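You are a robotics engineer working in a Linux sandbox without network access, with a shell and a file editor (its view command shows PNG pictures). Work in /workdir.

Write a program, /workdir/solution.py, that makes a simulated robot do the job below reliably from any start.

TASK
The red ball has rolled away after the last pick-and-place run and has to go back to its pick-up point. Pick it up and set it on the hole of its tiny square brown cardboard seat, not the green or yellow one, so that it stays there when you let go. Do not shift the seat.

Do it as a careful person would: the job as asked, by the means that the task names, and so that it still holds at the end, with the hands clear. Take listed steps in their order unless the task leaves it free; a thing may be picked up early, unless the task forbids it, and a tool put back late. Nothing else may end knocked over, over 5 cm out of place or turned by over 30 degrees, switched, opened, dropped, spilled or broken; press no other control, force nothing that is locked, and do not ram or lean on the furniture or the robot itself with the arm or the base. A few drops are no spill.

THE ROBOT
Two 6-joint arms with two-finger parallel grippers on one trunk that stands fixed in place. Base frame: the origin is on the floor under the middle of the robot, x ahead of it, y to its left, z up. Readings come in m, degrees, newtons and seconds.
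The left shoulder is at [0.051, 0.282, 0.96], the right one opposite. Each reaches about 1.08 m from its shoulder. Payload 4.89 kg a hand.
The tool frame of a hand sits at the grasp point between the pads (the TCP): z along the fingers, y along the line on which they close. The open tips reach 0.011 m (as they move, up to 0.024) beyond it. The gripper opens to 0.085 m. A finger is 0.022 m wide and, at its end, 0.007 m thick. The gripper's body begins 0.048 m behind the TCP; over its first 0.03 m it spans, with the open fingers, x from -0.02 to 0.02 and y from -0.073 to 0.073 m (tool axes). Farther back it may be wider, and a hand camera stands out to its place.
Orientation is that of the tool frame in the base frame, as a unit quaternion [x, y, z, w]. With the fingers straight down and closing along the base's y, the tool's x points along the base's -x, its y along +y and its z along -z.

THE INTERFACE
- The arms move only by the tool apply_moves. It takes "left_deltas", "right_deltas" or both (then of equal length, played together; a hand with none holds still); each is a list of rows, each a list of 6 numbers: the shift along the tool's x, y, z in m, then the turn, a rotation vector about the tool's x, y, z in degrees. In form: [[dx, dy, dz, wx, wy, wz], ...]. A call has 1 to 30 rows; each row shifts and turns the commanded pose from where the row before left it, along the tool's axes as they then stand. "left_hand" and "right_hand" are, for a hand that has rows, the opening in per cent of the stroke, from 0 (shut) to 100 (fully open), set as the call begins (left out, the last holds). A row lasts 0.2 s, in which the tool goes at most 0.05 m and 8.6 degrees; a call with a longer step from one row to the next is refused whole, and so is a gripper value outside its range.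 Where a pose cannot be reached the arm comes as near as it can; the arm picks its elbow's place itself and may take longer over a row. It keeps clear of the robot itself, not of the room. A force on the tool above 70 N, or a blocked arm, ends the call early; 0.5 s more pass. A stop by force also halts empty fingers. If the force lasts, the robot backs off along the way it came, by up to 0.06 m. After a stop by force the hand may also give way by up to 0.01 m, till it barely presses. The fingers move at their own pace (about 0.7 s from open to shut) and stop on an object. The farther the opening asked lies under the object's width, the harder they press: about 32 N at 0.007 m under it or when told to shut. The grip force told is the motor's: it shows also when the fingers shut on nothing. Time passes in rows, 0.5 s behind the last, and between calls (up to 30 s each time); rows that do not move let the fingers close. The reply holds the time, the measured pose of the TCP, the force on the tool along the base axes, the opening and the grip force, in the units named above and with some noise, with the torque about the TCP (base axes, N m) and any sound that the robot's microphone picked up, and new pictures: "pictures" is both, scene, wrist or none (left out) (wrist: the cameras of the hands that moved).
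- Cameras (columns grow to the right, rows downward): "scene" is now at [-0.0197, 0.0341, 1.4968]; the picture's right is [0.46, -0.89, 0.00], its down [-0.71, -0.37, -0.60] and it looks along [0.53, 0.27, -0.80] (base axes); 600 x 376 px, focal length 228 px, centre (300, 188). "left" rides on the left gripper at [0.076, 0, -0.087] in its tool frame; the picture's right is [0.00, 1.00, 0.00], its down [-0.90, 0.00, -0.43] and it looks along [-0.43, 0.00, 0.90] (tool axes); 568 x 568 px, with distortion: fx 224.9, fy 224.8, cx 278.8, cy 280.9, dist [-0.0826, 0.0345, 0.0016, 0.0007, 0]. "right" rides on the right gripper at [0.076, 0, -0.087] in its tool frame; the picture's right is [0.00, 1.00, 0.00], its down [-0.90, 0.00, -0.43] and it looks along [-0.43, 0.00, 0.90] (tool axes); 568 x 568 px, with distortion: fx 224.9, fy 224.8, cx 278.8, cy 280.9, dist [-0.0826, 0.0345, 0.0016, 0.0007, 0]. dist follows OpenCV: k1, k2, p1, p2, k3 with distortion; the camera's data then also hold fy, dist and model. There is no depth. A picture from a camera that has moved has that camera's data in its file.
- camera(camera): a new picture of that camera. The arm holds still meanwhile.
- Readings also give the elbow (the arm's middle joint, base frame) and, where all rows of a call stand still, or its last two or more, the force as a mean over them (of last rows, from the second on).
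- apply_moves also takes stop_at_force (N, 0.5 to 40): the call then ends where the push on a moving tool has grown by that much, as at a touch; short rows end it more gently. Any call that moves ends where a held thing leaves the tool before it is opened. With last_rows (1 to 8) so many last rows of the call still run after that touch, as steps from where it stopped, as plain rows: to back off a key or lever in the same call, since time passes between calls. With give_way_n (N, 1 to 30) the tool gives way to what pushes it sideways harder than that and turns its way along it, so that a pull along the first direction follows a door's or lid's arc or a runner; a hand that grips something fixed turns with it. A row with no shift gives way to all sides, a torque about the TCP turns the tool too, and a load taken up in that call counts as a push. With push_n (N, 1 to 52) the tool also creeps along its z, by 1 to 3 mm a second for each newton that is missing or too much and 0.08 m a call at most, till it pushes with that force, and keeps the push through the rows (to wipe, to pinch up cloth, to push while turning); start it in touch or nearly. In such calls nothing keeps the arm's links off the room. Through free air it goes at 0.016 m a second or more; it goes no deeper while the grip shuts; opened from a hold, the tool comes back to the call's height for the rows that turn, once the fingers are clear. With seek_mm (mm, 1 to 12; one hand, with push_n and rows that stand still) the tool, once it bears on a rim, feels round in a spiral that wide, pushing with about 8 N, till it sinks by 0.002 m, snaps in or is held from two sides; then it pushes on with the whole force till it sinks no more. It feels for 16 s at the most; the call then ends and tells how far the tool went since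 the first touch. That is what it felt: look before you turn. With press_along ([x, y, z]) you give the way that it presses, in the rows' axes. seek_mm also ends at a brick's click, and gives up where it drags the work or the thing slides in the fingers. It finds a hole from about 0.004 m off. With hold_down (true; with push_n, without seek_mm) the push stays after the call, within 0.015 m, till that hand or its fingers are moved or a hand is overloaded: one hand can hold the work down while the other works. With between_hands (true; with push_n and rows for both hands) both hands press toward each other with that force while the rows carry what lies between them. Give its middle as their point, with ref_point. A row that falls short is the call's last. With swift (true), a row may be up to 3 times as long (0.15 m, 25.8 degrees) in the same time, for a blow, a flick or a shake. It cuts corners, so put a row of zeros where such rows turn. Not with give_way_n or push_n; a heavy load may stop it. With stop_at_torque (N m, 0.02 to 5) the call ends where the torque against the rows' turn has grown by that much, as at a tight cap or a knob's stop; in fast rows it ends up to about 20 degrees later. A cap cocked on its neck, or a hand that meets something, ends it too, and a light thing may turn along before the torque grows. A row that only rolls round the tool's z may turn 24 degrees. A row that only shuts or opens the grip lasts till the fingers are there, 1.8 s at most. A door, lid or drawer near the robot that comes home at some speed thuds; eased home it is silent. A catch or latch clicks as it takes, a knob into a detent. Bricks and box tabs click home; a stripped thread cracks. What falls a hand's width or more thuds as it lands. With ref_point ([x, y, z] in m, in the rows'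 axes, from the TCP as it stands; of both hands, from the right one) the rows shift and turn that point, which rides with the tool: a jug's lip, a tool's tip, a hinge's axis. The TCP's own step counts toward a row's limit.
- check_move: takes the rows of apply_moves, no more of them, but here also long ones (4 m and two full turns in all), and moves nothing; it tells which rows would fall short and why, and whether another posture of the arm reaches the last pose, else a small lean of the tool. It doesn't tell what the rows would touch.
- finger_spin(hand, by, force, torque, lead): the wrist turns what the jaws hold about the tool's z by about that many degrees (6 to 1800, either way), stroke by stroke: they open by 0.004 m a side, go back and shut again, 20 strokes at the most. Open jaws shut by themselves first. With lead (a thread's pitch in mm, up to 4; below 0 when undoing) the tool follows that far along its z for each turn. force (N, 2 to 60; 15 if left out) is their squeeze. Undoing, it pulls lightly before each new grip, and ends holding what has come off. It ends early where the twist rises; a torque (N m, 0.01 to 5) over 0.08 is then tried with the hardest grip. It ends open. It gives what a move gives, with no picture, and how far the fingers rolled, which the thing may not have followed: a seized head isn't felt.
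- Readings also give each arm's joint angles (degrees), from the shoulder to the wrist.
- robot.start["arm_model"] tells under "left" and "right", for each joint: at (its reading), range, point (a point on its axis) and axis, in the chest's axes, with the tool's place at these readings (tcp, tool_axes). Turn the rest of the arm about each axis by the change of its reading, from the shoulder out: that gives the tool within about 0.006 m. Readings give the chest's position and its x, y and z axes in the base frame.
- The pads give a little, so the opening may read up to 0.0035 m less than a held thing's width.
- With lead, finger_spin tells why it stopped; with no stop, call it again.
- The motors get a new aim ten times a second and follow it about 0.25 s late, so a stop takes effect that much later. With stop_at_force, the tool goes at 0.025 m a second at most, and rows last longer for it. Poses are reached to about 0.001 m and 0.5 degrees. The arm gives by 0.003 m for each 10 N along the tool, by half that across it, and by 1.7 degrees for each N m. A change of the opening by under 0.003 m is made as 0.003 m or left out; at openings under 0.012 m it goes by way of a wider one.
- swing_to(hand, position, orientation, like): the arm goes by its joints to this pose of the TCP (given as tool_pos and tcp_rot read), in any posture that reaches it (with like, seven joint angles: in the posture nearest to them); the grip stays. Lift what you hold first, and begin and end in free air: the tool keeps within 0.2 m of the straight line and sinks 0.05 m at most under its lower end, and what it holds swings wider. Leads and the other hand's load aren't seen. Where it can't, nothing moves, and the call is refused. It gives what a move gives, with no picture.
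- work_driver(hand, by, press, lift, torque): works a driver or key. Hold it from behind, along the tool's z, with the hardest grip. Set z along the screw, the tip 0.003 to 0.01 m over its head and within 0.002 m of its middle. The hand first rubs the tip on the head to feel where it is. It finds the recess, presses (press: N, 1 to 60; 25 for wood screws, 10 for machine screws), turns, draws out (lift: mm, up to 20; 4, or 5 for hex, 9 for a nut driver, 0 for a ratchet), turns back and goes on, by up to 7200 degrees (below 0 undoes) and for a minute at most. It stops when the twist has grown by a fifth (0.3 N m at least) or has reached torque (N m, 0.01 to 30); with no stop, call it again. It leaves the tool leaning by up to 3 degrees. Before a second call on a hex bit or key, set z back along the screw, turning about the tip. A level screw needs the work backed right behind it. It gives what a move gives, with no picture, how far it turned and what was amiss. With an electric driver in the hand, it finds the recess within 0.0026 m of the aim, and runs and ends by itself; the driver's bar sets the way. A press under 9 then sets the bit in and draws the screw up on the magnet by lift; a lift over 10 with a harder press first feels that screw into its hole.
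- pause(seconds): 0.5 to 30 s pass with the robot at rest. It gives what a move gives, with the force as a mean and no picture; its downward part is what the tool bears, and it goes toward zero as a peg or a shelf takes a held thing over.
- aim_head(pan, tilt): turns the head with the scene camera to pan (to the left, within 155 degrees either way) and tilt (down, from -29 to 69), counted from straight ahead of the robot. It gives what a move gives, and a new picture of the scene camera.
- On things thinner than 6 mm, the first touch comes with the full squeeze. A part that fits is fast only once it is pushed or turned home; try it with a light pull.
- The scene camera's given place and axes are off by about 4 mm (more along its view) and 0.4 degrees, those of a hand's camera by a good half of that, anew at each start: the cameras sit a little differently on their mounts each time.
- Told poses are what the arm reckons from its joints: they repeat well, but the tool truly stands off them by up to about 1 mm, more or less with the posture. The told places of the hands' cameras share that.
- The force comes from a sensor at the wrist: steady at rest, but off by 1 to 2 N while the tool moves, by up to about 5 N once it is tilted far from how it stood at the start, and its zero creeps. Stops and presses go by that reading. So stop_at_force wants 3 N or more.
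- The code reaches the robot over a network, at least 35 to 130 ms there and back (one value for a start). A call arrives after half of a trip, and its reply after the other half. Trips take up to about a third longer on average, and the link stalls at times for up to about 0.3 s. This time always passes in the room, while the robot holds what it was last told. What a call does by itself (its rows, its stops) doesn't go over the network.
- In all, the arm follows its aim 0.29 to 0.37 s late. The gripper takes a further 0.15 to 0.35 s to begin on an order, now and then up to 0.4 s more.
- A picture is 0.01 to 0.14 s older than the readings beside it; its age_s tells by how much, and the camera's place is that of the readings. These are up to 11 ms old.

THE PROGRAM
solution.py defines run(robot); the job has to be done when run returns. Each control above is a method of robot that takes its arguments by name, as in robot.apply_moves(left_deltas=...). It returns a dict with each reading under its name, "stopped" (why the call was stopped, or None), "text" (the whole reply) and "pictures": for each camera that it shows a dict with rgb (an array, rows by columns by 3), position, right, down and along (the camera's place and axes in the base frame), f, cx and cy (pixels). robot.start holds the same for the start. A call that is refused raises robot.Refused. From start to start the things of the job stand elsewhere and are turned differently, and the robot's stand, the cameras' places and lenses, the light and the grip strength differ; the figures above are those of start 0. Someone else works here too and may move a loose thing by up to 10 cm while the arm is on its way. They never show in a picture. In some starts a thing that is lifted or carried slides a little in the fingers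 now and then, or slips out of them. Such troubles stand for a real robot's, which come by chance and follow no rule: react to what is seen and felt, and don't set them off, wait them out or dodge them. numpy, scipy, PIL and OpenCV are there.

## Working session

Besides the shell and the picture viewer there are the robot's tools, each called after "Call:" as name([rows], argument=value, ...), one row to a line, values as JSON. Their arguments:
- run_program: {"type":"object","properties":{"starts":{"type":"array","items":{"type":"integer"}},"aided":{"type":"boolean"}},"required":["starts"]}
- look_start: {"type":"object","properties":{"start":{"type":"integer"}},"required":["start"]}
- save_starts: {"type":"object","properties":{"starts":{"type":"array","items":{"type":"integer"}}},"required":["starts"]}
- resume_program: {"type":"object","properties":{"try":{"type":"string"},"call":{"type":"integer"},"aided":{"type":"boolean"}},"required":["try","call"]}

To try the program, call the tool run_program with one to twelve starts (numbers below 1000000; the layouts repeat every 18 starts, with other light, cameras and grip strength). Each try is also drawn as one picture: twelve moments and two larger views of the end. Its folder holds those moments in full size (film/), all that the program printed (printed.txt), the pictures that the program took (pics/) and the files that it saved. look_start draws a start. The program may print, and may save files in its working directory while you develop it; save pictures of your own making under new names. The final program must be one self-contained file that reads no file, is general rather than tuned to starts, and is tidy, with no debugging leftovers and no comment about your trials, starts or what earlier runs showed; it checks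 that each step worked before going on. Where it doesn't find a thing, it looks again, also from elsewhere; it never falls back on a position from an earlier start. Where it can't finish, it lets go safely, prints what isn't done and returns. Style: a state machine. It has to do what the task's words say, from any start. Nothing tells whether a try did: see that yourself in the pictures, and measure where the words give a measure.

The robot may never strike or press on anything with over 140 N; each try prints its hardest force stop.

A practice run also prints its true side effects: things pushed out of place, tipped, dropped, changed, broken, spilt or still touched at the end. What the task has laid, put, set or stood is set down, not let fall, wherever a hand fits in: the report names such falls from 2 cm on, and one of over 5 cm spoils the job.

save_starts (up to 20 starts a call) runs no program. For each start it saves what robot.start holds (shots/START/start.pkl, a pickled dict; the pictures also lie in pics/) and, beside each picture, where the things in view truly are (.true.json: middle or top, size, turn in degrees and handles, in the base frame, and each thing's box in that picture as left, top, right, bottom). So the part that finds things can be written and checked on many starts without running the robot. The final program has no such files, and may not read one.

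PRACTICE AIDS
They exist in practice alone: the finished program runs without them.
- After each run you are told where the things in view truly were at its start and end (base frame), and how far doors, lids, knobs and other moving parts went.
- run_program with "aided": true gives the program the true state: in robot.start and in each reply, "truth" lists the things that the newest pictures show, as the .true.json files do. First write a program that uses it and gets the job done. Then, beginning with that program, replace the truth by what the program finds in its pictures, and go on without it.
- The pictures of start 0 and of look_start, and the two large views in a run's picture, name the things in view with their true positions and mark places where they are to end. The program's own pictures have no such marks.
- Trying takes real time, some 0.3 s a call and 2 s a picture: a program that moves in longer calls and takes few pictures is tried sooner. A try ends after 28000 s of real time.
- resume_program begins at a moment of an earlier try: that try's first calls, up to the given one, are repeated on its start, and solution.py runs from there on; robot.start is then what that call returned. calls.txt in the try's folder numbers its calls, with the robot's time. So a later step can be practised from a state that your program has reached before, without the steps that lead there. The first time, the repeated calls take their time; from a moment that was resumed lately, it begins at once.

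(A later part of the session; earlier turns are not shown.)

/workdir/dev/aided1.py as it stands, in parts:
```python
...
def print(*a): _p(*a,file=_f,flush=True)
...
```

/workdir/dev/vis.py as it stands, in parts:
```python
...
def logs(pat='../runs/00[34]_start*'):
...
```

View /workdir/v/z.png

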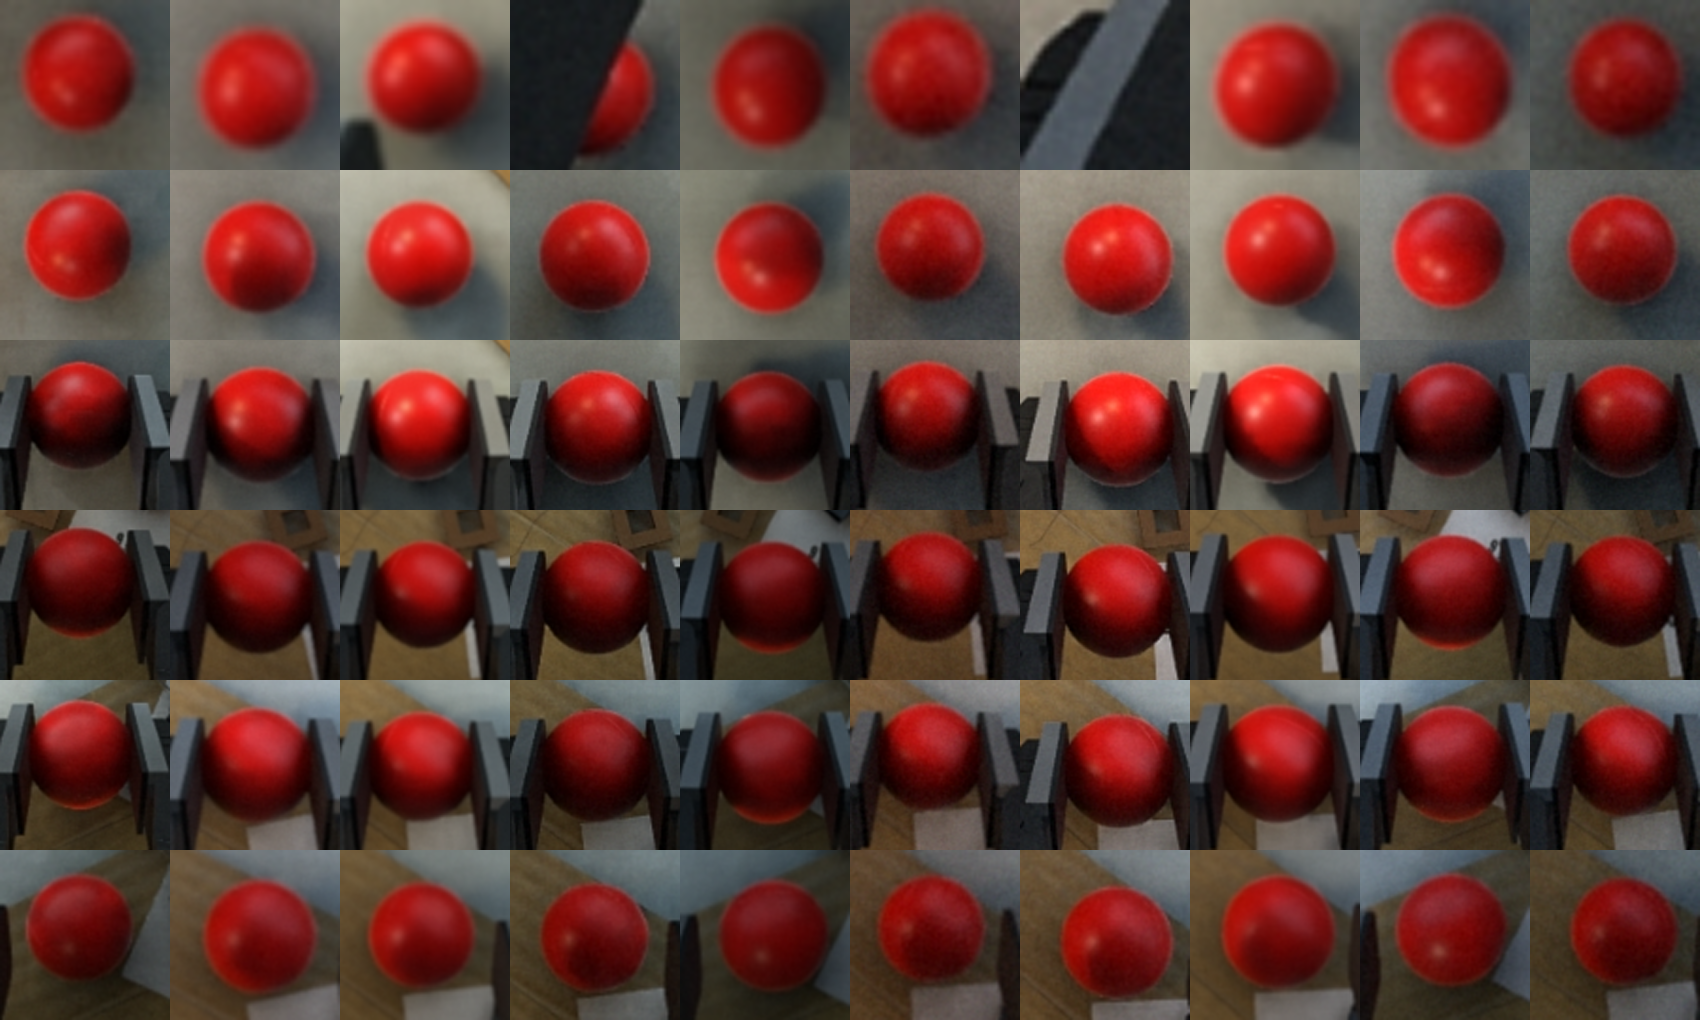

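View /workdir/v/w.png

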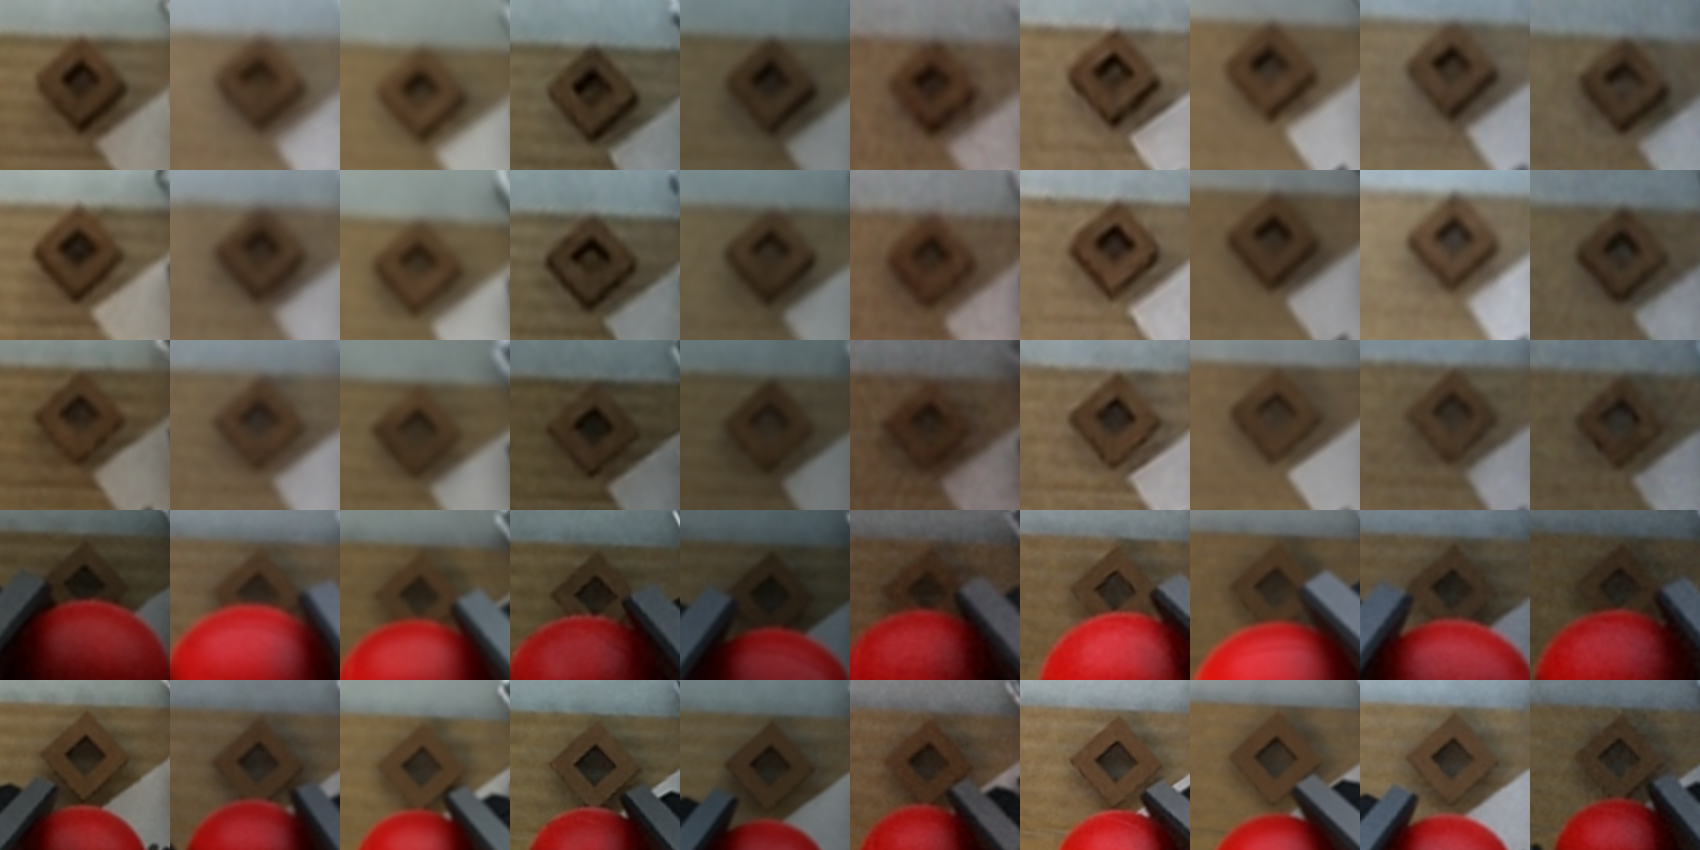

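```bash
cd /workdir/dev; cat > per.py <<'EOF'
import numpy as np, cv2
from scipy import ndimage, optimize
BALL_R=0.0165; SEAT_W=0.022; HOLE_W=0.010
def unit(v): return v/np.linalg.norm(v,axis=-1,keepdims=True)
class View:
    def __init__(self,pic):
        self.rgb=pic['rgb'].astype(np.float32)
        self.origin=np.array(pic['position'],float)
        self.axes=np.array([pic['right'],pic['down'],pic['along']],float)
        self.matrix=np.array([[pic['f'],0,pic['cx']],[0,pic.get('fy',pic['f']),pic['cy']],[0,0,1.]])
        self.dist=np.array(pic.get('dist',np.zeros(5)),float)
    def pixels(self,points):
        q=(np.asarray(points)-self.origin)@self.axes.T
        depth=np.maximum(q[...,2],1e-3)
        x,y=np.clip(q[...,0]/depth,-3,3),np.clip(q[...,1]/depth,-3,3)
        k1,k2,p1,p2,k3=self.dist; r=x*x+y*y; g=1+r*(k1+r*(k2+r*k3))
        xd=x*g+2*p1*x*y+p2*(r+2*x*x); yd=y*g+p1*(r+2*y*y)+2*p2*x*y
        return np.stack([xd,yd],-1)*np.diag(self.matrix)[:2]+self.matrix[:2,2]
    def rays(self,pixels):
        flat=cv2.undistortPoints(np.asarray(pixels,float).reshape(-1,1,2),self.matrix,self.dist)[:,0]
        return unit(np.c_[flat,np.ones(len(flat))]@self.axes)
    def sample(self,points):
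        uv=self.pixels(points).astype(np.float32)
        return cv2.remap(self.rgb,uv[...,0],uv[...,1],cv2.INTER_LINEAR)
def redness(rgb): return (rgb[...,0]-rgb[...,1:].max(-1))/(rgb[...,0]+10)
def cone(rays,w=None):
    w=np.ones(len(rays)) if w is None else w
    a=np.linalg.lstsq(rays*w[:,None],w,rcond=None)[0]
    return unit(a),np.arccos(min(1/np.linalg.norm(a),1))
def fit_ball(view,axis,half):
    turn=np.linspace(0,2*np.pi,72,endpoint=False); scale=np.linspace(0.6,1.4,41)
    px=1/view.matrix[0,0]
    for _ in range(3):
        e1=unit(np.cross(axis,view.axes[0])); e2=np.cross(axis,e1)
        out=np.outer(np.cos(turn),e1)+np.outer(np.sin(turn),e2)
        ang=scale*half
        rays=axis*np.cos(ang)[None,:,None]+out[:,None]*np.sin(ang)[None,:,None]
        rgb=ndimage.gaussian_filter(view.sample(view.origin+rays),(0.7,1,0),mode=('wrap','nearest','nearest'))
        red=redness(rgb)
        inner,outer=red[:,4:12].max(1),red[:,-6:].mean(1)
        level=(inner+outer)/2
        k=np.clip(len(scale)-1-np.argmax(red[:,::-1]>level[:,None],1),0,len(scale)-2)
        i=np.arange(len(turn)); t=np.clip((red[i,k]-level)/(red[i,k]-red[i,k+1]+1e-6),0,1)
        edge=ang[k]+t*(ang[1]-ang[0])
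        pts=axis*np.cos(edge)[:,None]+out*np.sin(edge)[:,None]
        seen=(inner>0.45)&(inner-outer>0.3)
        w=seen*np.sqrt(rgb[:,-6:].mean((1,2)))
        if seen.sum()<20: return None
        tol=max(0.04*half,0.5*px); ww=w
        for _ in range(8):
            axis,half=cone(pts,ww)
            miss=np.arccos(np.clip(pts@axis,-1,1))-half
            ww=w/(1+(miss/tol)**2)
        if not 1.5*px<half<0.4: return None
    return view.origin+axis*BALL_R/np.sin(half),np.mean(seen&(np.abs(miss)<1.5*tol))
def balls_in(view):
    mask=redness(cv2.GaussianBlur(view.rgb,(0,0),0.7))>0.5
    found=[]
    for c in cv2.findContours(mask.astype(np.uint8),cv2.RETR_EXTERNAL,cv2.CHAIN_APPROX_NONE)[0]:
        if cv2.contourArea(c)<10: continue
        axis,half=cone(view.rays(c))
        f=fit_ball(view,axis,half)
        if f: found.append(f)
    return found
EOF
cat > t_ball.py <<'EOF'
from vis import *; from per import *
np.set_printoptions(precision=1,suppress=True,linewidth=200)
for name,L in logs():
    s=name[4:]+' '; fp=[]
    for k,l in enumerate(L):
        v=View(l['pic']); b=np.array(l['T']['red ball']['centre'])
        F=balls_in(v); hit=[f for f in F if np.linalg.norm(f[0]-b)<0.03]
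        fp+=[(round(f[1],2),round(f[0][2],2)) for f in F if np.linalg.norm(f[0]-b)>=0.03 and f[1]>0.4]
        if k in (0,4,5,6,7,11,13,16): s+= (f'{(hit[0][0]-b)*1000}{hit[0][1]:.2f} ' if hit else 'none ')
    print(s); print('     fp',[(float(a),float(b)) for a,b in sorted(fp)[::-1][:6]])
EOF
python3 t_ball.py
```

```text
start0 [5.  0.2 0.7]1.00 [ 4.6 -0.6 -3.1]1.00 [ 4.1 -0.9 -3.3]1.00 [ 4.5 -1.8 -6.9]1.00 [ 4.7 -2.1 -8.8]0.79 [ 4.5  0.  -3.1]0.75 [ 3.7 -0.1 -0.7]0.78 [ 4.4  0.4 -4.3]1.00 
     fp [(0.92, 0.03), (0.76, 0.41), (0.57, 0.34), (0.46, 0.73), (0.46, 0.16), (0.42, 0.64)]
start3 [ 0.1 -0.4  5.2]1.00 [ 0.2 -0.5  4.4]1.00 [ 0.2 -0.6  3.3]1.00 [ 0.9 -0.6  1.3]1.00 [ 1.8  0.  -3.7]0.75 [ 1.3 -0.6 -2.7]0.72 [ 0.7  0.3 -0.1]0.81 [ 0.2 -0.8  3.3]1.00 
     fp [(1.0, 0.69), (0.93, -0.02), (0.75, 0.6), (0.71, 0.59), (0.71, 0.21), (0.68, 0.54)]
start1 [ 0.5  4.8 -7.3]1.00 [ 0.4  2.6 -6.7]1.00 [-0.2  2.1 -5.5]1.00 [-0.2  1.9 -5.7]1.00 [-0.3  2.2 -5.8]1.00 [  1.6   1.3 -10.6]0.75 [ 0.3  1.8 -8.2]0.75 [-0.   1.8 -4. ]1.00 
     fp [(0.93, 0.02), (0.93, 0.0), (0.93, -0.01), (0.75, 0.33), (0.72, 0.2), (0.71, 0.38)]
start13 [ -5.9   3.  -15.1]0.50 [-0.4  0.4 -0.1]1.00 [-0.1  0.2  0.7]1.00 [ 0.1  0.1 -0.7]1.00 [ 0.7 -0.3 -0.4]0.90 [ 0.4  0.  -4.8]0.65 [ 0.7  0.6 -3.8]0.72 [-0.5  0.4  0.1]1.00 
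     fp [(0.93, -0.04), (0.92, -0.03), (0.86, -0.07), (0.71, 0.29), (0.69, 0.37), (0.65, 0.43)]
start2 [ 0.5 -0.2 -2.6]1.00 [ 0.2 -1.2 -1.2]1.00 [-0.6 -1.  -1.2]1.00 [-0.1 -1.4 -3.4]0.89 [-0.2 -1.  -0.9]0.85 [-0.7 -1.  -0.6]0.72 [-1.7 -0.4 11. ]0.57 [-0.7 -1.9  0.3]1.00 
     fp [(0.47, 0.17), (0.43, 0.41), (0.42, 0.73)]
start4 [2.5 4.6 0.6]0.99 [ 1.2  3.4 -2.4]1.00 [ 0.7  3.2 -2. ]1.00 [ 1.1  3.6 -3.9]1.00 [ 1.   4.1 -4.8]0.82 [ 2.5  3.5 -6.5]0.76 [ 1.9  3.9 -5.7]0.83 [ 1.4  2.5 -2.7]1.00 
     fp [(0.92, -0.04), (0.85, -0.08), (0.81, -0.1), (0.74, 0.6), (0.72, 0.4), (0.64, 0.21)]
start5 none [ 3.  -2.5  0.3]1.00 [ 2.5 -2.9 -0.2]1.00 [ 2.5 -3.1 -0.5]1.00 [ 2.9 -2.8  1.7]0.83 [ 1.2 -3.2 -3.7]0.72 [ 1.7 -3.9 -3. ]0.72 [ 0.6 -3.6  1. ]1.00 
     fp [(0.9, 0.0), (0.86, -0.06), (0.78, 0.4), (0.72, -0.08), (0.65, 0.37), (0.58, 0.43)]
start6 [ 0.   1.9 -1.9]1.00 [2.2 0.8 1.1]1.00 [2.  0.7 2.3]1.00 [1.6 0.5 2.5]1.00 [ 1.7  1.2 -1.1]0.89 [ 2.   0.  -0.4]0.71 [1.8 0.1 1. ]0.78 [1.5 0.7 3.9]1.00 
     fp [(0.9, -0.05), (0.88, 0.12), (0.85, -0.08), (0.78, 0.38), (0.78, -0.07), (0.72, 0.22)]
start8 [ 2.4 -1.2  4.1]1.00 [ 1.3 -2.1  3.7]1.00 [ 0.8 -1.9  3.5]1.00 [ 0.9 -2.6  1. ]1.00 [ 0.9 -2.3  2.7]0.89 [ 0.7 -1.5  2.3]0.68 [ 1.  -1.5  4.7]0.72 [ 0.7 -2.4  4.7]1.00 
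     fp [(0.79, 0.41), (0.65, 0.24), (0.47, 0.73), (0.47, 0.42), (0.44, 0.43)]
start9 [ 3.1 -0.3  1.8]1.00 [ 3.  -0.3 -1.5]1.00 [ 2.8 -0.4 -1.3]1.00 [ 2.6 -0.5 -1.8]1.00 [ 3.1 -0.7 -2.2]0.83 [ 3.  -0.7 -5.1]0.65 [ 3.2 -0.7 -4.7]0.79 [ 2.5 -1.2 -1.8]1.00 
     fp [(0.93, 0.05), (0.93, 0.0), (0.93, -0.01), (0.85, 0.38), (0.65, 0.32), (0.61, 0.28)]
```

```bash
cd /workdir/dev; python3 - <<'EOF'
s=open('per.py').read()
a=s.index('def fit_ball'); b=s.index('def balls_in')
s=s[:a]+'''def fit_ball(view,axis,half):
    turn=np.linspace(0,2*np.pi,72,endpoint=False); px=1/view.matrix[0,0]; i=np.arange(len(turn))
    for span in (0.35,0.2,0.12):
        ang=half+np.linspace(-1,1,25)*max(span*half,2.5*px)
        e1=unit(np.cross(axis,view.axes[0])); e2=np.cross(axis,e1)
        out=np.outer(np.cos(turn),e1)+np.outer(np.sin(turn),e2)
        rays=axis*np.cos(ang)[None,:,None]+out[:,None]*np.sin(ang)[None,:,None]
        rgb=ndimage.gaussian_filter1d(view.sample(view.origin+rays),0.7,axis=0,mode='wrap')
        inner,outer=rgb[:,:4].mean(1),rgb[:,-4:].mean(1)
        step=(outer-inner)*W
        along=np.einsum('ijk,ik->ij',(rgb-inner[:,None])*W,step)/((step**2).sum(1)[:,None]+1e-6)
        edge=ang[-1]-np.clip(along*2-0.5,0,1).mean(1)*(ang[-1]-ang[0])
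        pts=axis*np.cos(edge)[:,None]+out*np.sin(edge)[:,None]
        seen=(redness(inner)>0.4)&(redness(inner)-redness(outer)>0.25)
        w=seen*np.clip(outer[:,1]-inner[:,1]-8,0,30)
        if np.count_nonzero(w)<15: return None
        tol=max(0.02*half,0.4*px); ww=w
        for _ in range(8):
            axis,half=cone(pts,ww)
            miss=np.arccos(np.clip(pts@axis,-1,1))-half
            ww=w/(1+(miss/tol)**2)
        if not 1.5*px<half<0.4: return None
    return view.origin+axis*BALL_R/np.sin(half),np.mean(seen&(np.abs(miss)<2*tol))
W=np.array([0.3,1,0.7])
'''+s[b:]
open('per.py','w').write(s)
EOF
cat > t_ball2.py <<'EOF'
from vis import *; from per import *
np.set_printoptions(precision=1,suppress=True,linewidth=200)
for name,L in logs():
    s=name[4:]+' '; ref=None
    for k in range(6,16):
        l=L[k]; v=View(l['pic']); b=np.array(l['T']['red ball']['centre'])
        hit=[f for f in balls_in(v) if np.linalg.norm(f[0]-b)<0.03]
        if not hit: s+='none '; continue
        q=v.axes@(hit[0][0]-v.origin)*1000; d=np.linalg.norm(q); q=np.r_[q[:2]/d*128,d]
        if k==7: ref=q
        if k>7: s+=f'{q-ref}{hit[0][1]:.1f} '.replace('  ',' ')
        if k==6: s+=f'{(hit[0][0]-b)*1000} '
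    print(s)
EOF
python3 t_ball2.py
```

```text
start0 [ 3.9 -1.3 -7.5] [ 0.1 0.1 -1. ]0.6 [ 0.1 0.1 -1.7]0.8 [ 0.5 -1.5 -21.7]0.4 [ 0.2  0.7 -23.4]0.5 [ 0.2  0.4 -24.6]0.4 [ 0.1 3.6 -6.3]0.8 [ 0.2  8.3 -32.1]0.5 [ 0.6 4.4 -6.5]1.0 
start3 [ 0.9 -0.6 -2.1] [ 0.1 0.2 -1.7]0.7 [ 0.1 0.1 -1.7]0.7 [ 0.1 0. -1.7]0.8 [-0.  0.2 -0.9]0.9 [ 0.5 -2.7 -18.8]0.5 [ 0.2 0.2 -1.8]0.9 [ 0.3 0.4 -3.2]0.8 [ 0.4 0.7 -1. ]1.0 
start1 [-0.2  1.7 -7.8] [-0.1 -0.2 1. ]1.0 [ 0. -0.1 0.5]0.8 [ -0.1 -2.5 -16.9]0.4 [-0.2 -0.  1.1]0.9 [-0.2 -0.  1.5]1.0 [ 0.2 -0.1 0.3]0.9 [ 0.3 -0. -0.5]0.8 [-0.2 0.7 1.1]1.0 
start13 [-0.2 -0.1 -2.9] [-0.8 -2.1 14.9]0.9 [-0.8 -2.1 14.5]0.8 [-0.8 -2.1 14.5]0.7 [-0.9 -2. 14.6]0.9 [-0.9 -2. 15. ]0.9 [-0.7 -2.1 14.2]0.8 [-0.1 -1.9 11.7]0.6 [-0.6 -1.5 15. ]1.0 
start2 [-0.8 -1.1 -5.1] [ 0.1 0.1 -1.9]0.9 [ 0.2 -0.1 -2.2]0.7 [ 0.3 -1.3 -26.9]0.3 [ 0.6 -1.1 -26.2]0.5 [ 0.4 -1.6 -28.2]0.4 [ 0.1 2.6 -5. ]0.9 [-0.1 2.2 -5.1]0.9 [ 0.9 2.2 -5.5]1.0 
start4 [ 0.9  3.5 -7. ] [-0.  0.2 -1.7]0.8 [ 0.1 0.2 -2.2]0.8 [ -0.1 -2.4 -20. ]0.4 [-0.1 0.2 -2.1]0.9 [ -0.1 -2.6 -20.7]0.5 [ 0.1 0.2 -2.4]0.9 [ 0.3 0.5 -4.5]0.9 [ 0.8 1.1 -1.9]1.0 
start5 [ 2.7 -3.3 -3.2] [-0. -0.1 0.2]1.0 [ 0.1 -0.1 -0.4]0.9 [ 0.1 -0.1 -0.3]0.8 [-0. -0. -0.1]1.0 [-0.1 0.  0.6]1.0 [ 0.2 -0.  0.1]0.9 [ 0.3 -0.1 -0.1]0.9 [ 0.8 -0.2 0. ]1.0 
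start6 [ 1.8  0.4 -0.6] [ 0.  0.1 -0.8]0.9 [ 0.1 0.1 -1.2]0.9 [ 0.2  1.3 -13.6]0.5 [-0.  2.8 -4.1]0.9 [-0.1 2.8 -3.4]1.0 [ 0.2 2.9 -3.7]1.0 [ 0.4 2.7 -4.9]1.0 [ 0.  2.5 -4.2]1.0 
start8 [ 0.4 -2.3 -1. ] [ 0.2 0.1 -1.7]0.9 [ 0.3 -0. -2.1]0.8 [ 0.3 2.4 -4.9]0.9 [ 0.5 -1.2 -24.8]0.5 [ 0.3  0.5 -16.4]0.6 [ 0.3  3.8 -10.7]0.6 [ 0.2  2.4 -18.5]0.7 [ 0.1 2.1 -8.3]1.0 
start9 [ 2.5 -0.7 -4.6] [-0. -0.4 1.7]0.8 [ 0. -0.3 1.1]0.7 [ 0. -0.3 1. ]0.8 [-0.1 -0.2 1. ]0.9 [-0.1 -0.2 1.6]1.0 [ 0.1 -0.2 1.1]0.9 [ 0.3 -0.3 0.6]0.9 [0.9 0.1 1.3]1.0 
```

```bash
cd /workdir/dev; python3 - <<'EOF'
s=open('per.py').read()
a=s.index('def fit_ball')
s=s[:a]+'''def fit_ball(view,axis,half):
    px=1/view.matrix[0,0]
    turn=np.linspace(0,2*np.pi,72,endpoint=False); spokes=np.arange(len(turn))
    for span in (0.5,0.2,0.12):
        ang=half+np.linspace(-1,1,41)*max(span*half,2.5*px)
        e1=unit(np.cross(axis,view.axes[0])); e2=np.cross(axis,e1)
        out=np.outer(np.cos(turn),e1)+np.outer(np.sin(turn),e2)
        rays=axis*np.cos(ang)[None,:,None]+out[:,None]*np.sin(ang)[None,:,None]
        rgb=ndimage.gaussian_filter1d(view.sample(view.origin+rays),0.7,axis=0,mode='wrap')
        per_px=px/(ang[1]-ang[0])
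        rise=ndimage.gaussian_filter1d(rgb@W,0.8*per_px,axis=1,order=1,mode='nearest')*per_px
        inside=np.maximum(np.arange(len(ang))-int(round(2*per_px)),0)
        rise=rise*(redness(rgb)[:,inside]>0.4)
        k=rise.argmax(1); strength=np.clip(rise[spokes,k],0,15)
        pts=axis*np.cos(ang[k])[:,None]+out*np.sin(ang[k])[:,None]
        tol=max(0.02*half,0.4*px)
        def misses(c): return np.arccos(np.clip(pts@c[0],-1,1))-c[1]
        guesses=[cone(pts[[i,(i+a)%72,(i+b)%72]]) for i in range(0,72,2) for a,b in ((24,48),(10,41),(14,28))]
        axis,half=max(guesses,key=lambda c:strength@(np.abs(misses(c))<tol))
        for _ in range(4):
            w=np.sqrt(strength)*np.clip(1-(misses((axis,half))/(2.5*tol))**2,0,1)
            if np.count_nonzero(w)<15: return None
            axis,half=cone(pts,w)
        if not 1.5*px<half<0.4: return None
    return view.origin+axis*BALL_R/np.sin(half),np.mean((strength>2)&(np.abs(misses((axis,half)))<2*tol))
W=np.array([-0.35,1,0])
def balls_in(view):
    rgb=cv2.GaussianBlur(view.rgb,(0,0),0.7)
    mask=(redness(rgb)>0.5)&(rgb[...,0]>35)
    found=[]
    for c in cv2.findContours(mask.astype(np.uint8),cv2.RETR_EXTERNAL,cv2.CHAIN_APPROX_NONE)[0]:
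        if cv2.contourArea(c)<10: continue
        axis,half=cone(view.rays(c))
        f=fit_ball(view,axis,half)
        if f: found.append(f)
    return found
'''
open('per.py','w').write(s)
EOF
time python3 t_ball2.py; python3 t_ball.py | grep -v fp | cut -c1-110
```

```text
start0 [ 3.8 -1.3 -7.1] [ 0.1 -0.1 -0. ]0.7 [ 0.1 0.1 -1.9]0.8 [ 0.3 1.5 -3. ]0.6 [ 0.3 3.8 -6.3]0.8 [ 0.3 3.8 -5.9]0.8 [ 0.1 3.8 -5.4]0.9 [ 0.2 3.8 -5.1]0.8 [ 0.6 4.3 -6. ]1.0 
start3 [ 0.9 -0.7 -1.4] [ 0.  0.1 -0.6]0.8 [ 0.1 0.3 -2.4]0.7 [ 0.  0.5 -3.5]0.8 [-0.1 0.6 -3.2]0.9 [-0.1 0.6 -2.8]0.9 [ 0.  0.5 -3.3]0.9 [-0.  0.4 -2.5]0.9 [ 0.4 1. -2.8]1.0 
start1 [-0.2  1.8 -7.9] [-0.1 0.2 -1.9]0.9 [ 0.  0.1 -0.8]0.8 [-0.  0.3 -2.1]0.8 [-0.1 0.4 -2. ]0.9 [-0.1 0.4 -1.6]0.9 [ 0.  0.4 -2.1]0.9 [ 0.  0.4 -1.9]0.9 [-0.2 1.2 -1.2]1.0 
start13 [-0.2 -0.1 -2.2] [-0.  0.1 -0.8]0.9 [ 0.1 0.1 -1.1]0.9 [-0.1 0.3 -1.8]0.8 [-0.1 0.4 -2. ]0.9 [-0.2 0.4 -1.6]0.9 [-0.  0.4 -2. ]0.8 [-0.  0.4 -1.9]0.8 [ 0.1 0.9 -1.5]1.0 
start2 [-0.9 -1.  -4.3] [ -0.1 -1.4 -12.4]0.9 [ -0.1 -1.3 -13.4]0.7 [ 0.  1.2 -15.8]0.8 [ 0.  1.2 -16.2]0.8 [ 0.  1.3 -15.9]0.9 [ -0.1  1.2 -15.4]0.9 [ -0.1  1.3 -15.4]0.9 [ 0.6  1. -15.5]1.0 
start4 [ 0.9  3.5 -6.3] [ 0.  0.1 -1.1]0.8 [ 0.1 -0. -0.5]0.8 [-0.1 0.1 -1.9]0.8 [-0.1 0.2 -1.6]0.9 [-0.1 0.2 -1.3]0.9 [ 0.  0.2 -1.6]0.9 [-0.  0.1 -0.8]0.9 [ 0.8 1.1 -1. ]1.0 
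start5 [ 2.6 -3.2 -2.8] [ 0.  0.1 -1. ]0.9 [ 0.  0.1 -0.9]0.8 [ 0.1 0.3 -1.3]0.8 [-0.  0.3 -1.6]0.9 [-0.1 0.3 -0.8]0.9 [ 0.  0.3 -1.2]0.9 [-0.  0.3 -0.9]0.9 [ 0.7 0.1 -0.9]1.0 
start6 [1.7 0.5 0.3] [ 0.  0.2 -1.2]0.9 [-0.  0. -0.6]0.9 [ 0.  3. -5.3]0.8 [ 0.  3. -5.4]0.9 [-0.  3.1 -5. ]0.9 [ 0.1 3.1 -5. ]0.9 [ 0.  3.1 -4.7]0.9 [-0.1 2.9 -4.6]1.0 
start8 [ 0.3 -2.2 -0.1] [ 0.1 -0.1 -0.8]0.9 [ 0.2 0. -1.8]0.9 [ 0.2 2.5 -4.3]0.9 [ 0.2 2.6 -4.5]0.9 [ 0.2 2.6 -4.1]0.9 [ 0.2 4.7 -5.7]0.9 [ 0.2 4.7 -5.8]0.9 [ 0.1 2.3 -6.9]1.0 
start9 [ 2.7 -0.5 -5.5] [-0.  0.2 -2.3]0.7 [ 0.  0.2 -1.9]0.7 [-0.1 0.3 -2.5]0.8 [-0.1 0.4 -2.8]0.9 [-0.1 0.4 -2.4]0.9 [ 0.  0.3 -2.6]1.0 [-0.  0.4 -2.3]0.9 [ 0.8 0.8 -2.2]1.0 
start0 [  3.    0.  -16.5]1.00 [  5.6  -0.5 -13.3]1.00 [ 4.2 -0.9 -8.6]1.00 [ 3.8 -1.3 -7.1]0.96 [ 4.  -1.2 -7
start3 [ -2.7  -0.3 -12.6]1.00 [ 1.7 -0.4 -7.3]1.00 [ 0.6 -0.5 -2.4]1.00 [ 0.9 -0.7 -1.4]1.00 [ 1.2 -0.5 -2.6]
start1 [ -0.4   8.4 -18.9]1.00 [  1.2   2.6 -14.1]1.00 [-0.1  2.1 -9. ]1.00 [-0.2  1.8 -7.9]1.00 [-0.4  2.2 -8
start13 [-1.7  1.   1.7]0.42 [ 0.1  0.3 -7. ]1.00 [-0.2  0.3 -4. ]1.00 [-0.2 -0.1 -2.2]1.00 [ 0.3 -0.2 -2.9]0.
start2 [ -1.6   1.7 -15.3]1.00 [  1.2  -1.4 -10.3]1.00 [-0.4 -1.1 -5.9]1.00 [-0.9 -1.  -4.3]1.00 [ -1.7  -0.1 
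start4 [ -2.4   5.1 -18. ]1.00 [  2.4   3.6 -12.7]1.00 [ 1.   3.4 -8. ]1.00 [ 0.9  3.5 -6.3]1.00 [ 0.6  4.  -6
start5 none [ 4.  -2.5 -7.7]1.00 [ 2.6 -3.  -4. ]1.00 [ 2.6 -3.2 -2.8]1.00 [ 3.  -2.7 -2.3]0.93 [ 0.5 -3.5 -1.
start6 [-1.9  2.3 -9.7]1.00 [ 3.   0.7 -5.2]1.00 [ 2.1  0.6 -0.4]1.00 [1.7 0.5 0.3]1.00 [1.3 0.8 0.4]0.94 [ 1.
start8 [ -1.9  -1.8 -10.9]1.00 [ 2.4 -2.2 -6. ]1.00 [ 1.1 -2.  -1.8]1.00 [ 0.3 -2.2 -0.1]1.00 [ 0.7 -2.1 -0.4]
start9 [  0.2  -1.4 -15.2]1.00 [  4.3  -0.4 -12.2]1.00 [ 3.2 -0.4 -7.5]1.00 [ 2.7 -0.5 -5.5]1.00 [ 3.1 -0.8 -5
real	0m12.197s
user	0m12.126s
sys	0m0.292s
```

```bash
cd /workdir/dev; python3 - <<'EOF'
s=open('per.py').read()
s=s.replace("BALL_R/np.sin(half),","BALL_R/np.sin(half+0.5*px),")
s+='''
def grid(centre,half,cell,z):
    g=np.arange(-round(half/cell),round(half/cell)+1)*cell
    x,y=np.meshgrid(centre[0]+g,centre[1]+g,indexing='ij')
    return np.stack([x,y,np.full_like(x,z)],-1)
def seat_zones(cell,turn):
    n=int(np.ceil(0.024/cell)); x,y=np.mgrid[-n:n+1,-n:n+1]*cell
    u,v=x*np.cos(turn)+y*np.sin(turn),y*np.cos(turn)-x*np.sin(turn)
    ring=np.maximum(abs(u),abs(v))
    def band(a,b): return np.clip((ring-a)/cell+0.5,0,1)*np.clip((b-ring)/cell+0.5,0,1)
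    sides=[u>=abs(v),v>=abs(u),-u>=abs(v),-v>=abs(u)]
    norm=lambda k:(k/k.sum()).astype(np.float32)
    return norm(band(-1,0.004)),[norm(band(0.006,0.010)*s) for s in sides],[norm(band(0.0135,0.017)*s) for s in sides]
def seat_map(view,pts,cell):
    rgb=view.sample(pts); log=np.log(rgb+8)
    tint=log[...,0]-log[...,1]; warm=log[...,0]-log[...,2]; lum=log.mean(-1)
    best=np.full(tint.shape,-1.,np.float32); ang=np.zeros_like(best); info={}
    f=lambda im,k:cv2.filter2D(im,-1,k)
    for turn in np.radians(np.arange(0,90,15)):
        hole,rims,outs=seat_zones(cell,turn)
        r=np.array([f(tint,k) for k in rims]); o=np.array([f(tint,k) for k in outs]); rim=sum(rims)/4
        a=(r-o).min(0); b=r.min(0)-f(tint,hole); c=f(lum,rim)-f(lum,hole); w=f(warm,rim)-f(warm,hole)
        sc=np.minimum(a,w/2)
        sc[(r.max(0)>0.75)|(r.min(0)<0.1)]=-1
        m=sc>best; best[m]=sc[m]; ang[m]=turn
        for n,x in dict(a=a,b=b,c=c,w=w,r=r.mean(0)).items(): info.setdefault(n,np.zeros_like(best))[m]=x[m]
    return best,ang,info
'''
open('per.py','w').write(s)
EOF
cat > t_seat.py <<'EOF'
from vis import *; from per import *
import time
np.set_printoptions(precision=2,suppress=True,linewidth=200)
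for name,L in logs():
    s=L[0]['T']['brown ball seat']; s=np.array(s.get('top',s.get('centre')))
    for k in (0,2,4,11):
        v=View(L[k]['pic']); pts=grid(s+[-0.1,0,0],0.35,0.001,0.757)
        t=time.time(); sc,ang,info=seat_map(v,pts,0.001); t=time.time()-t
        near=np.linalg.norm(pts[...,:2]-s[:2],axis=-1)<0.012
        i=np.unravel_index(np.where(near,sc,-2).argmax(),sc.shape); j=np.unravel_index(np.where(near,-2,sc).argmax(),sc.shape)
        d=lambda i:f"{sc[i]:.3f} {(pts[i]-s)[:2]*100} "+' '.join(f'{n}{x[i]:.2f}' for n,x in info.items())
        print(name[9:],k,d(i),'| FP',d(j))
EOF
python3 t_seat.py
```

```text
0 0 0.065 [-0.3  0.1] a0.11 b0.02 c-0.08 w0.13 r0.32 | FP 0.069 [11.9 15. ] a0.07 b-0.26 c0.20 w0.14 r0.45
0 2 0.069 [0.  0.2] a0.09 b0.05 c0.04 w0.14 r0.31 | FP 0.087 [14.7 28.6] a0.33 b-0.02 c-0.53 w0.17 r0.52
0 4 0.025 [-0.7  0. ] a0.19 b-0.01 c-0.51 w0.05 r0.37 | FP 0.038 [-17.4 -13.4] a0.04 b-0.03 c-0.09 w0.08 r0.19
0 11 0.093 [0.3 0. ] a0.10 b0.07 c0.40 w0.19 r0.28 | FP 0.083 [ 6.2 19.3] a0.08 b0.14 c-0.69 w0.20 r0.19
3 0 0.010 [-0.3 -0.2] a0.10 b-0.01 c-0.09 w0.02 r0.28 | FP 0.050 [ 0.  16.7] a0.05 b-0.11 c-0.23 w0.14 r0.46
3 2 0.094 [ 0.  -0.1] a0.11 b0.07 c0.12 w0.19 r0.28 | FP 0.050 [11.1 13.8] a0.06 b-0.10 c0.23 w0.10 r0.32
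3 4 0.052 [-0.1 -0.3] a0.17 b0.02 c-0.19 w0.10 r0.29 | FP 0.138 [15.2 17. ] a0.15 b0.10 c-0.16 w0.28 r0.65
3 11 -0.024 [ 0.5 -0.4] a-0.02 b-0.06 c0.25 w-0.04 r0.21 | FP 0.107 [-0.4 21.2] a0.11 b0.18 c-0.11 w0.27 r0.25
1 0 0.041 [-0.6  0.1] a0.11 b0.03 c-0.07 w0.08 r0.27 | FP 0.073 [16.  29.4] a0.19 b-0.00 c-0.46 w0.15 r0.35
1 2 0.056 [-0.4  0.3] a0.10 b0.06 c0.05 w0.11 r0.26 | FP 0.049 [ 4.6 22.2] a0.08 b-0.00 c-0.16 w0.10 r0.21
1 4 0.100 [-1.   0.2] a0.16 b0.06 c-0.16 w0.20 r0.30 | FP 0.154 [13.8 15.4] a0.15 b0.03 c-0.16 w0.31 r0.62
1 11 0.051 [0.2 0. ] a0.05 b0.02 c0.30 w0.10 r0.23 | FP 0.105 [-0.5 20.7] a0.11 b0.12 c-0.06 w0.24 r0.27
13 0 0.033 [-0.7  0. ] a0.12 b0.00 c-0.20 w0.07 r0.25 | FP 0.093 [-1.5 18.2] a0.16 b-0.15 c-0.20 w0.19 r0.53
13 2 0.080 [-0.4  0.1] a0.11 b0.07 c0.19 w0.16 r0.24 | FP 0.105 [ 1.5 17.6] a0.14 b-0.07 c-0.27 w0.21 r0.47
13 4 0.124 [-0.8  0.1] a0.19 b0.06 c-0.59 w0.25 r0.29 | FP 0.154 [13.5 16.8] a0.15 b-0.01 c0.07 w0.31 r0.55
13 11 0.028 [ 0.2 -0.3] a0.03 b-0.01 c0.38 w0.06 r0.19 | FP 0.074 [-0.7 21. ] a0.07 b0.25 c-0.27 w0.34 r0.26
2 0 0.078 [-0.2 -0.3] a0.13 b0.04 c-0.00 w0.16 r0.23 | FP 0.047 [ 8.4 23.8] a0.05 b-0.01 c0.18 w0.09 r0.21
2 2 0.091 [-0.1 -0.1] a0.11 b0.07 c0.02 w0.18 r0.23 | FP 0.069 [ 2.  15.9] a0.07 b-0.06 c-0.25 w0.34 r0.42
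2 4 0.099 [-0.3 -0.3] a0.16 b0.07 c-0.18 w0.20 r0.27 | FP 0.069 [ 1.4 15.8] a0.07 b0.03 c-0.64 w0.14 r0.17
2 11 0.108 [-0.1 -0.2] a0.13 b0.10 c0.30 w0.22 r0.23 | FP 0.065 [10.7 17.9] a0.08 b-0.08 c0.23 w0.13 r0.25
4 0 0.060 [-0.3  0.1] a0.16 b0.04 c0.04 w0.12 r0.36 | FP 0.063 [16.3 29.4] a0.30 b-0.04 c-0.38 w0.13 r0.55
4 2 0.074 [-0.1  0.3] a0.10 b0.07 c0.11 w0.15 r0.34 | FP 0.067 [10.8 14.1] a0.08 b-0.07 c-0.04 w0.13 r0.39
4 4 0.124 [-0.7 -0.1] a0.19 b0.07 c-0.53 w0.25 r0.42 | FP 0.056 [-2.3 -0.7] a0.06 b-0.06 c-0.23 w0.11 r0.22
4 11 0.038 [0.3 0.2] a0.04 b0.00 c0.38 w0.08 r0.31 | FP 0.143 [-0.3 20.9] a0.15 b0.19 c-0.08 w0.29 r0.31
5 0 0.071 [-0.1 -0.4] a0.12 b0.03 c-0.18 w0.14 r0.31 | FP 0.116 [16.7 29.4] a0.25 b-0.03 c-0.57 w0.23 r0.57
5 2 0.104 [ 0.1 -0.2] a0.10 b0.07 c0.26 w0.22 r0.28 | FP 0.093 [15.  28.3] a0.39 b-0.00 c-0.51 w0.19 r0.60
5 4 0.108 [-0.1 -0.3] a0.14 b0.08 c-0.72 w0.22 r0.39 | FP 0.185 [16.3 16.7] a0.18 b0.21 c-0.19 w0.55 r0.62
5 11 0.074 [ 0.3 -0.5] a0.07 b0.06 c0.37 w0.16 r0.27 | FP 0.160 [10.1 35. ] a0.16 b0.31 c0.33 w0.55 r0.39
6 0 0.084 [0.3 0.1] a0.11 b0.05 c-0.07 w0.17 r0.28 | FP 0.091 [17.1 30.2] a0.27 b-0.06 c-0.38 w0.18 r0.57
6 2 0.084 [0.3 0. ] a0.10 b0.08 c0.09 w0.17 r0.27 | FP 0.069 [11.5 14.7] a0.07 b-0.13 c0.05 w0.14 r0.36
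6 4 0.103 [0.4 0. ] a0.15 b0.06 c-0.45 w0.21 r0.33 | FP 0.088 [15.  16.3] a0.09 b0.08 c0.10 w0.34 r0.58
6 11 0.085 [0.2 0.1] a0.09 b0.13 c0.23 w0.27 r0.28 | FP 0.128 [ 6.1 21.5] a0.13 b0.09 c-0.10 w0.31 r0.28
8 0 0.050 [ 0.2 -0.3] a0.12 b0.03 c-0.14 w0.10 r0.25 | FP 0.063 [ 9.1 24. ] a0.06 b-0.00 c0.02 w0.13 r0.27
8 2 0.086 [ 0.3 -0.2] a0.09 b0.07 c0.14 w0.17 r0.24 | FP 0.059 [15.4 28.5] a0.45 b-0.03 c-0.39 w0.12 r0.57
8 4 0.081 [ 0.6 -0.2] a0.14 b0.04 c-0.12 w0.16 r0.28 | FP 0.026 [-27.7  -9.3] a0.03 b-0.03 c-0.06 w0.07 r0.20
8 11 0.114 [ 0.2 -0.2] a0.11 b0.11 c0.32 w0.25 r0.25 | FP 0.084 [11.3 18.4] a0.09 b-0.05 c0.18 w0.17 r0.28
9 0 0.088 [-0.1 -0.3] a0.12 b0.06 c-0.05 w0.18 r0.23 | FP 0.057 [16.2 28.8] a0.31 b-0.10 c-0.38 w0.11 r0.52
9 2 0.126 [-0.1 -0.2] a0.13 b0.11 c-0.07 w0.25 r0.23 | FP 0.062 [11.  13.8] a0.10 b-0.08 c0.08 w0.12 r0.31
9 4 0.062 [-0.4 -0.5] a0.17 b0.03 c-0.34 w0.12 r0.27 | FP 0.021 [-10.2  -6.8] a0.02 b-0.04 c-0.00 w0.04 r0.17
9 11 0.008 [ 0.6 -0.3] a0.01 b-0.02 c0.28 w0.03 r0.18 | FP 0.085 [-0.2 20.6] a0.08 b0.19 c-0.03 w0.29 r0.23
```

```bash
cd /workdir/dev; python3 -c "
from vis import *; from per import *
LL=dict(logs()); rows=[]
for name,k in (('003_start3',0),('004_start1',4),('004_start4',2),('004_start13',11)):
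    L=LL[name]; s=L[0]['T']['brown ball seat']; s=np.array(s.get('top',s.get('centre')))
    v=View(L[k]['pic']); pts=grid(s+[0.02,0.06,0],0.14,0.001,0.757)[::-1,::-1]
    rgb=v.sample(pts); log=np.log(rgb+8); g=lambda x,a,b:np.repeat(np.clip((x-a)/(b-a)*255,0,255)[...,None],3,2)
    rows.append(np.vstack([rgb,g(log[...,0]-log[...,1],-0.1,0.6),g(log[...,1]-log[...,2],-0.1,0.6)]))
Image.fromarray(np.hstack(rows).astype(np.uint8)).resize((1574,1180)).save('../v/z.png')
"
```

```text
(no output)
```

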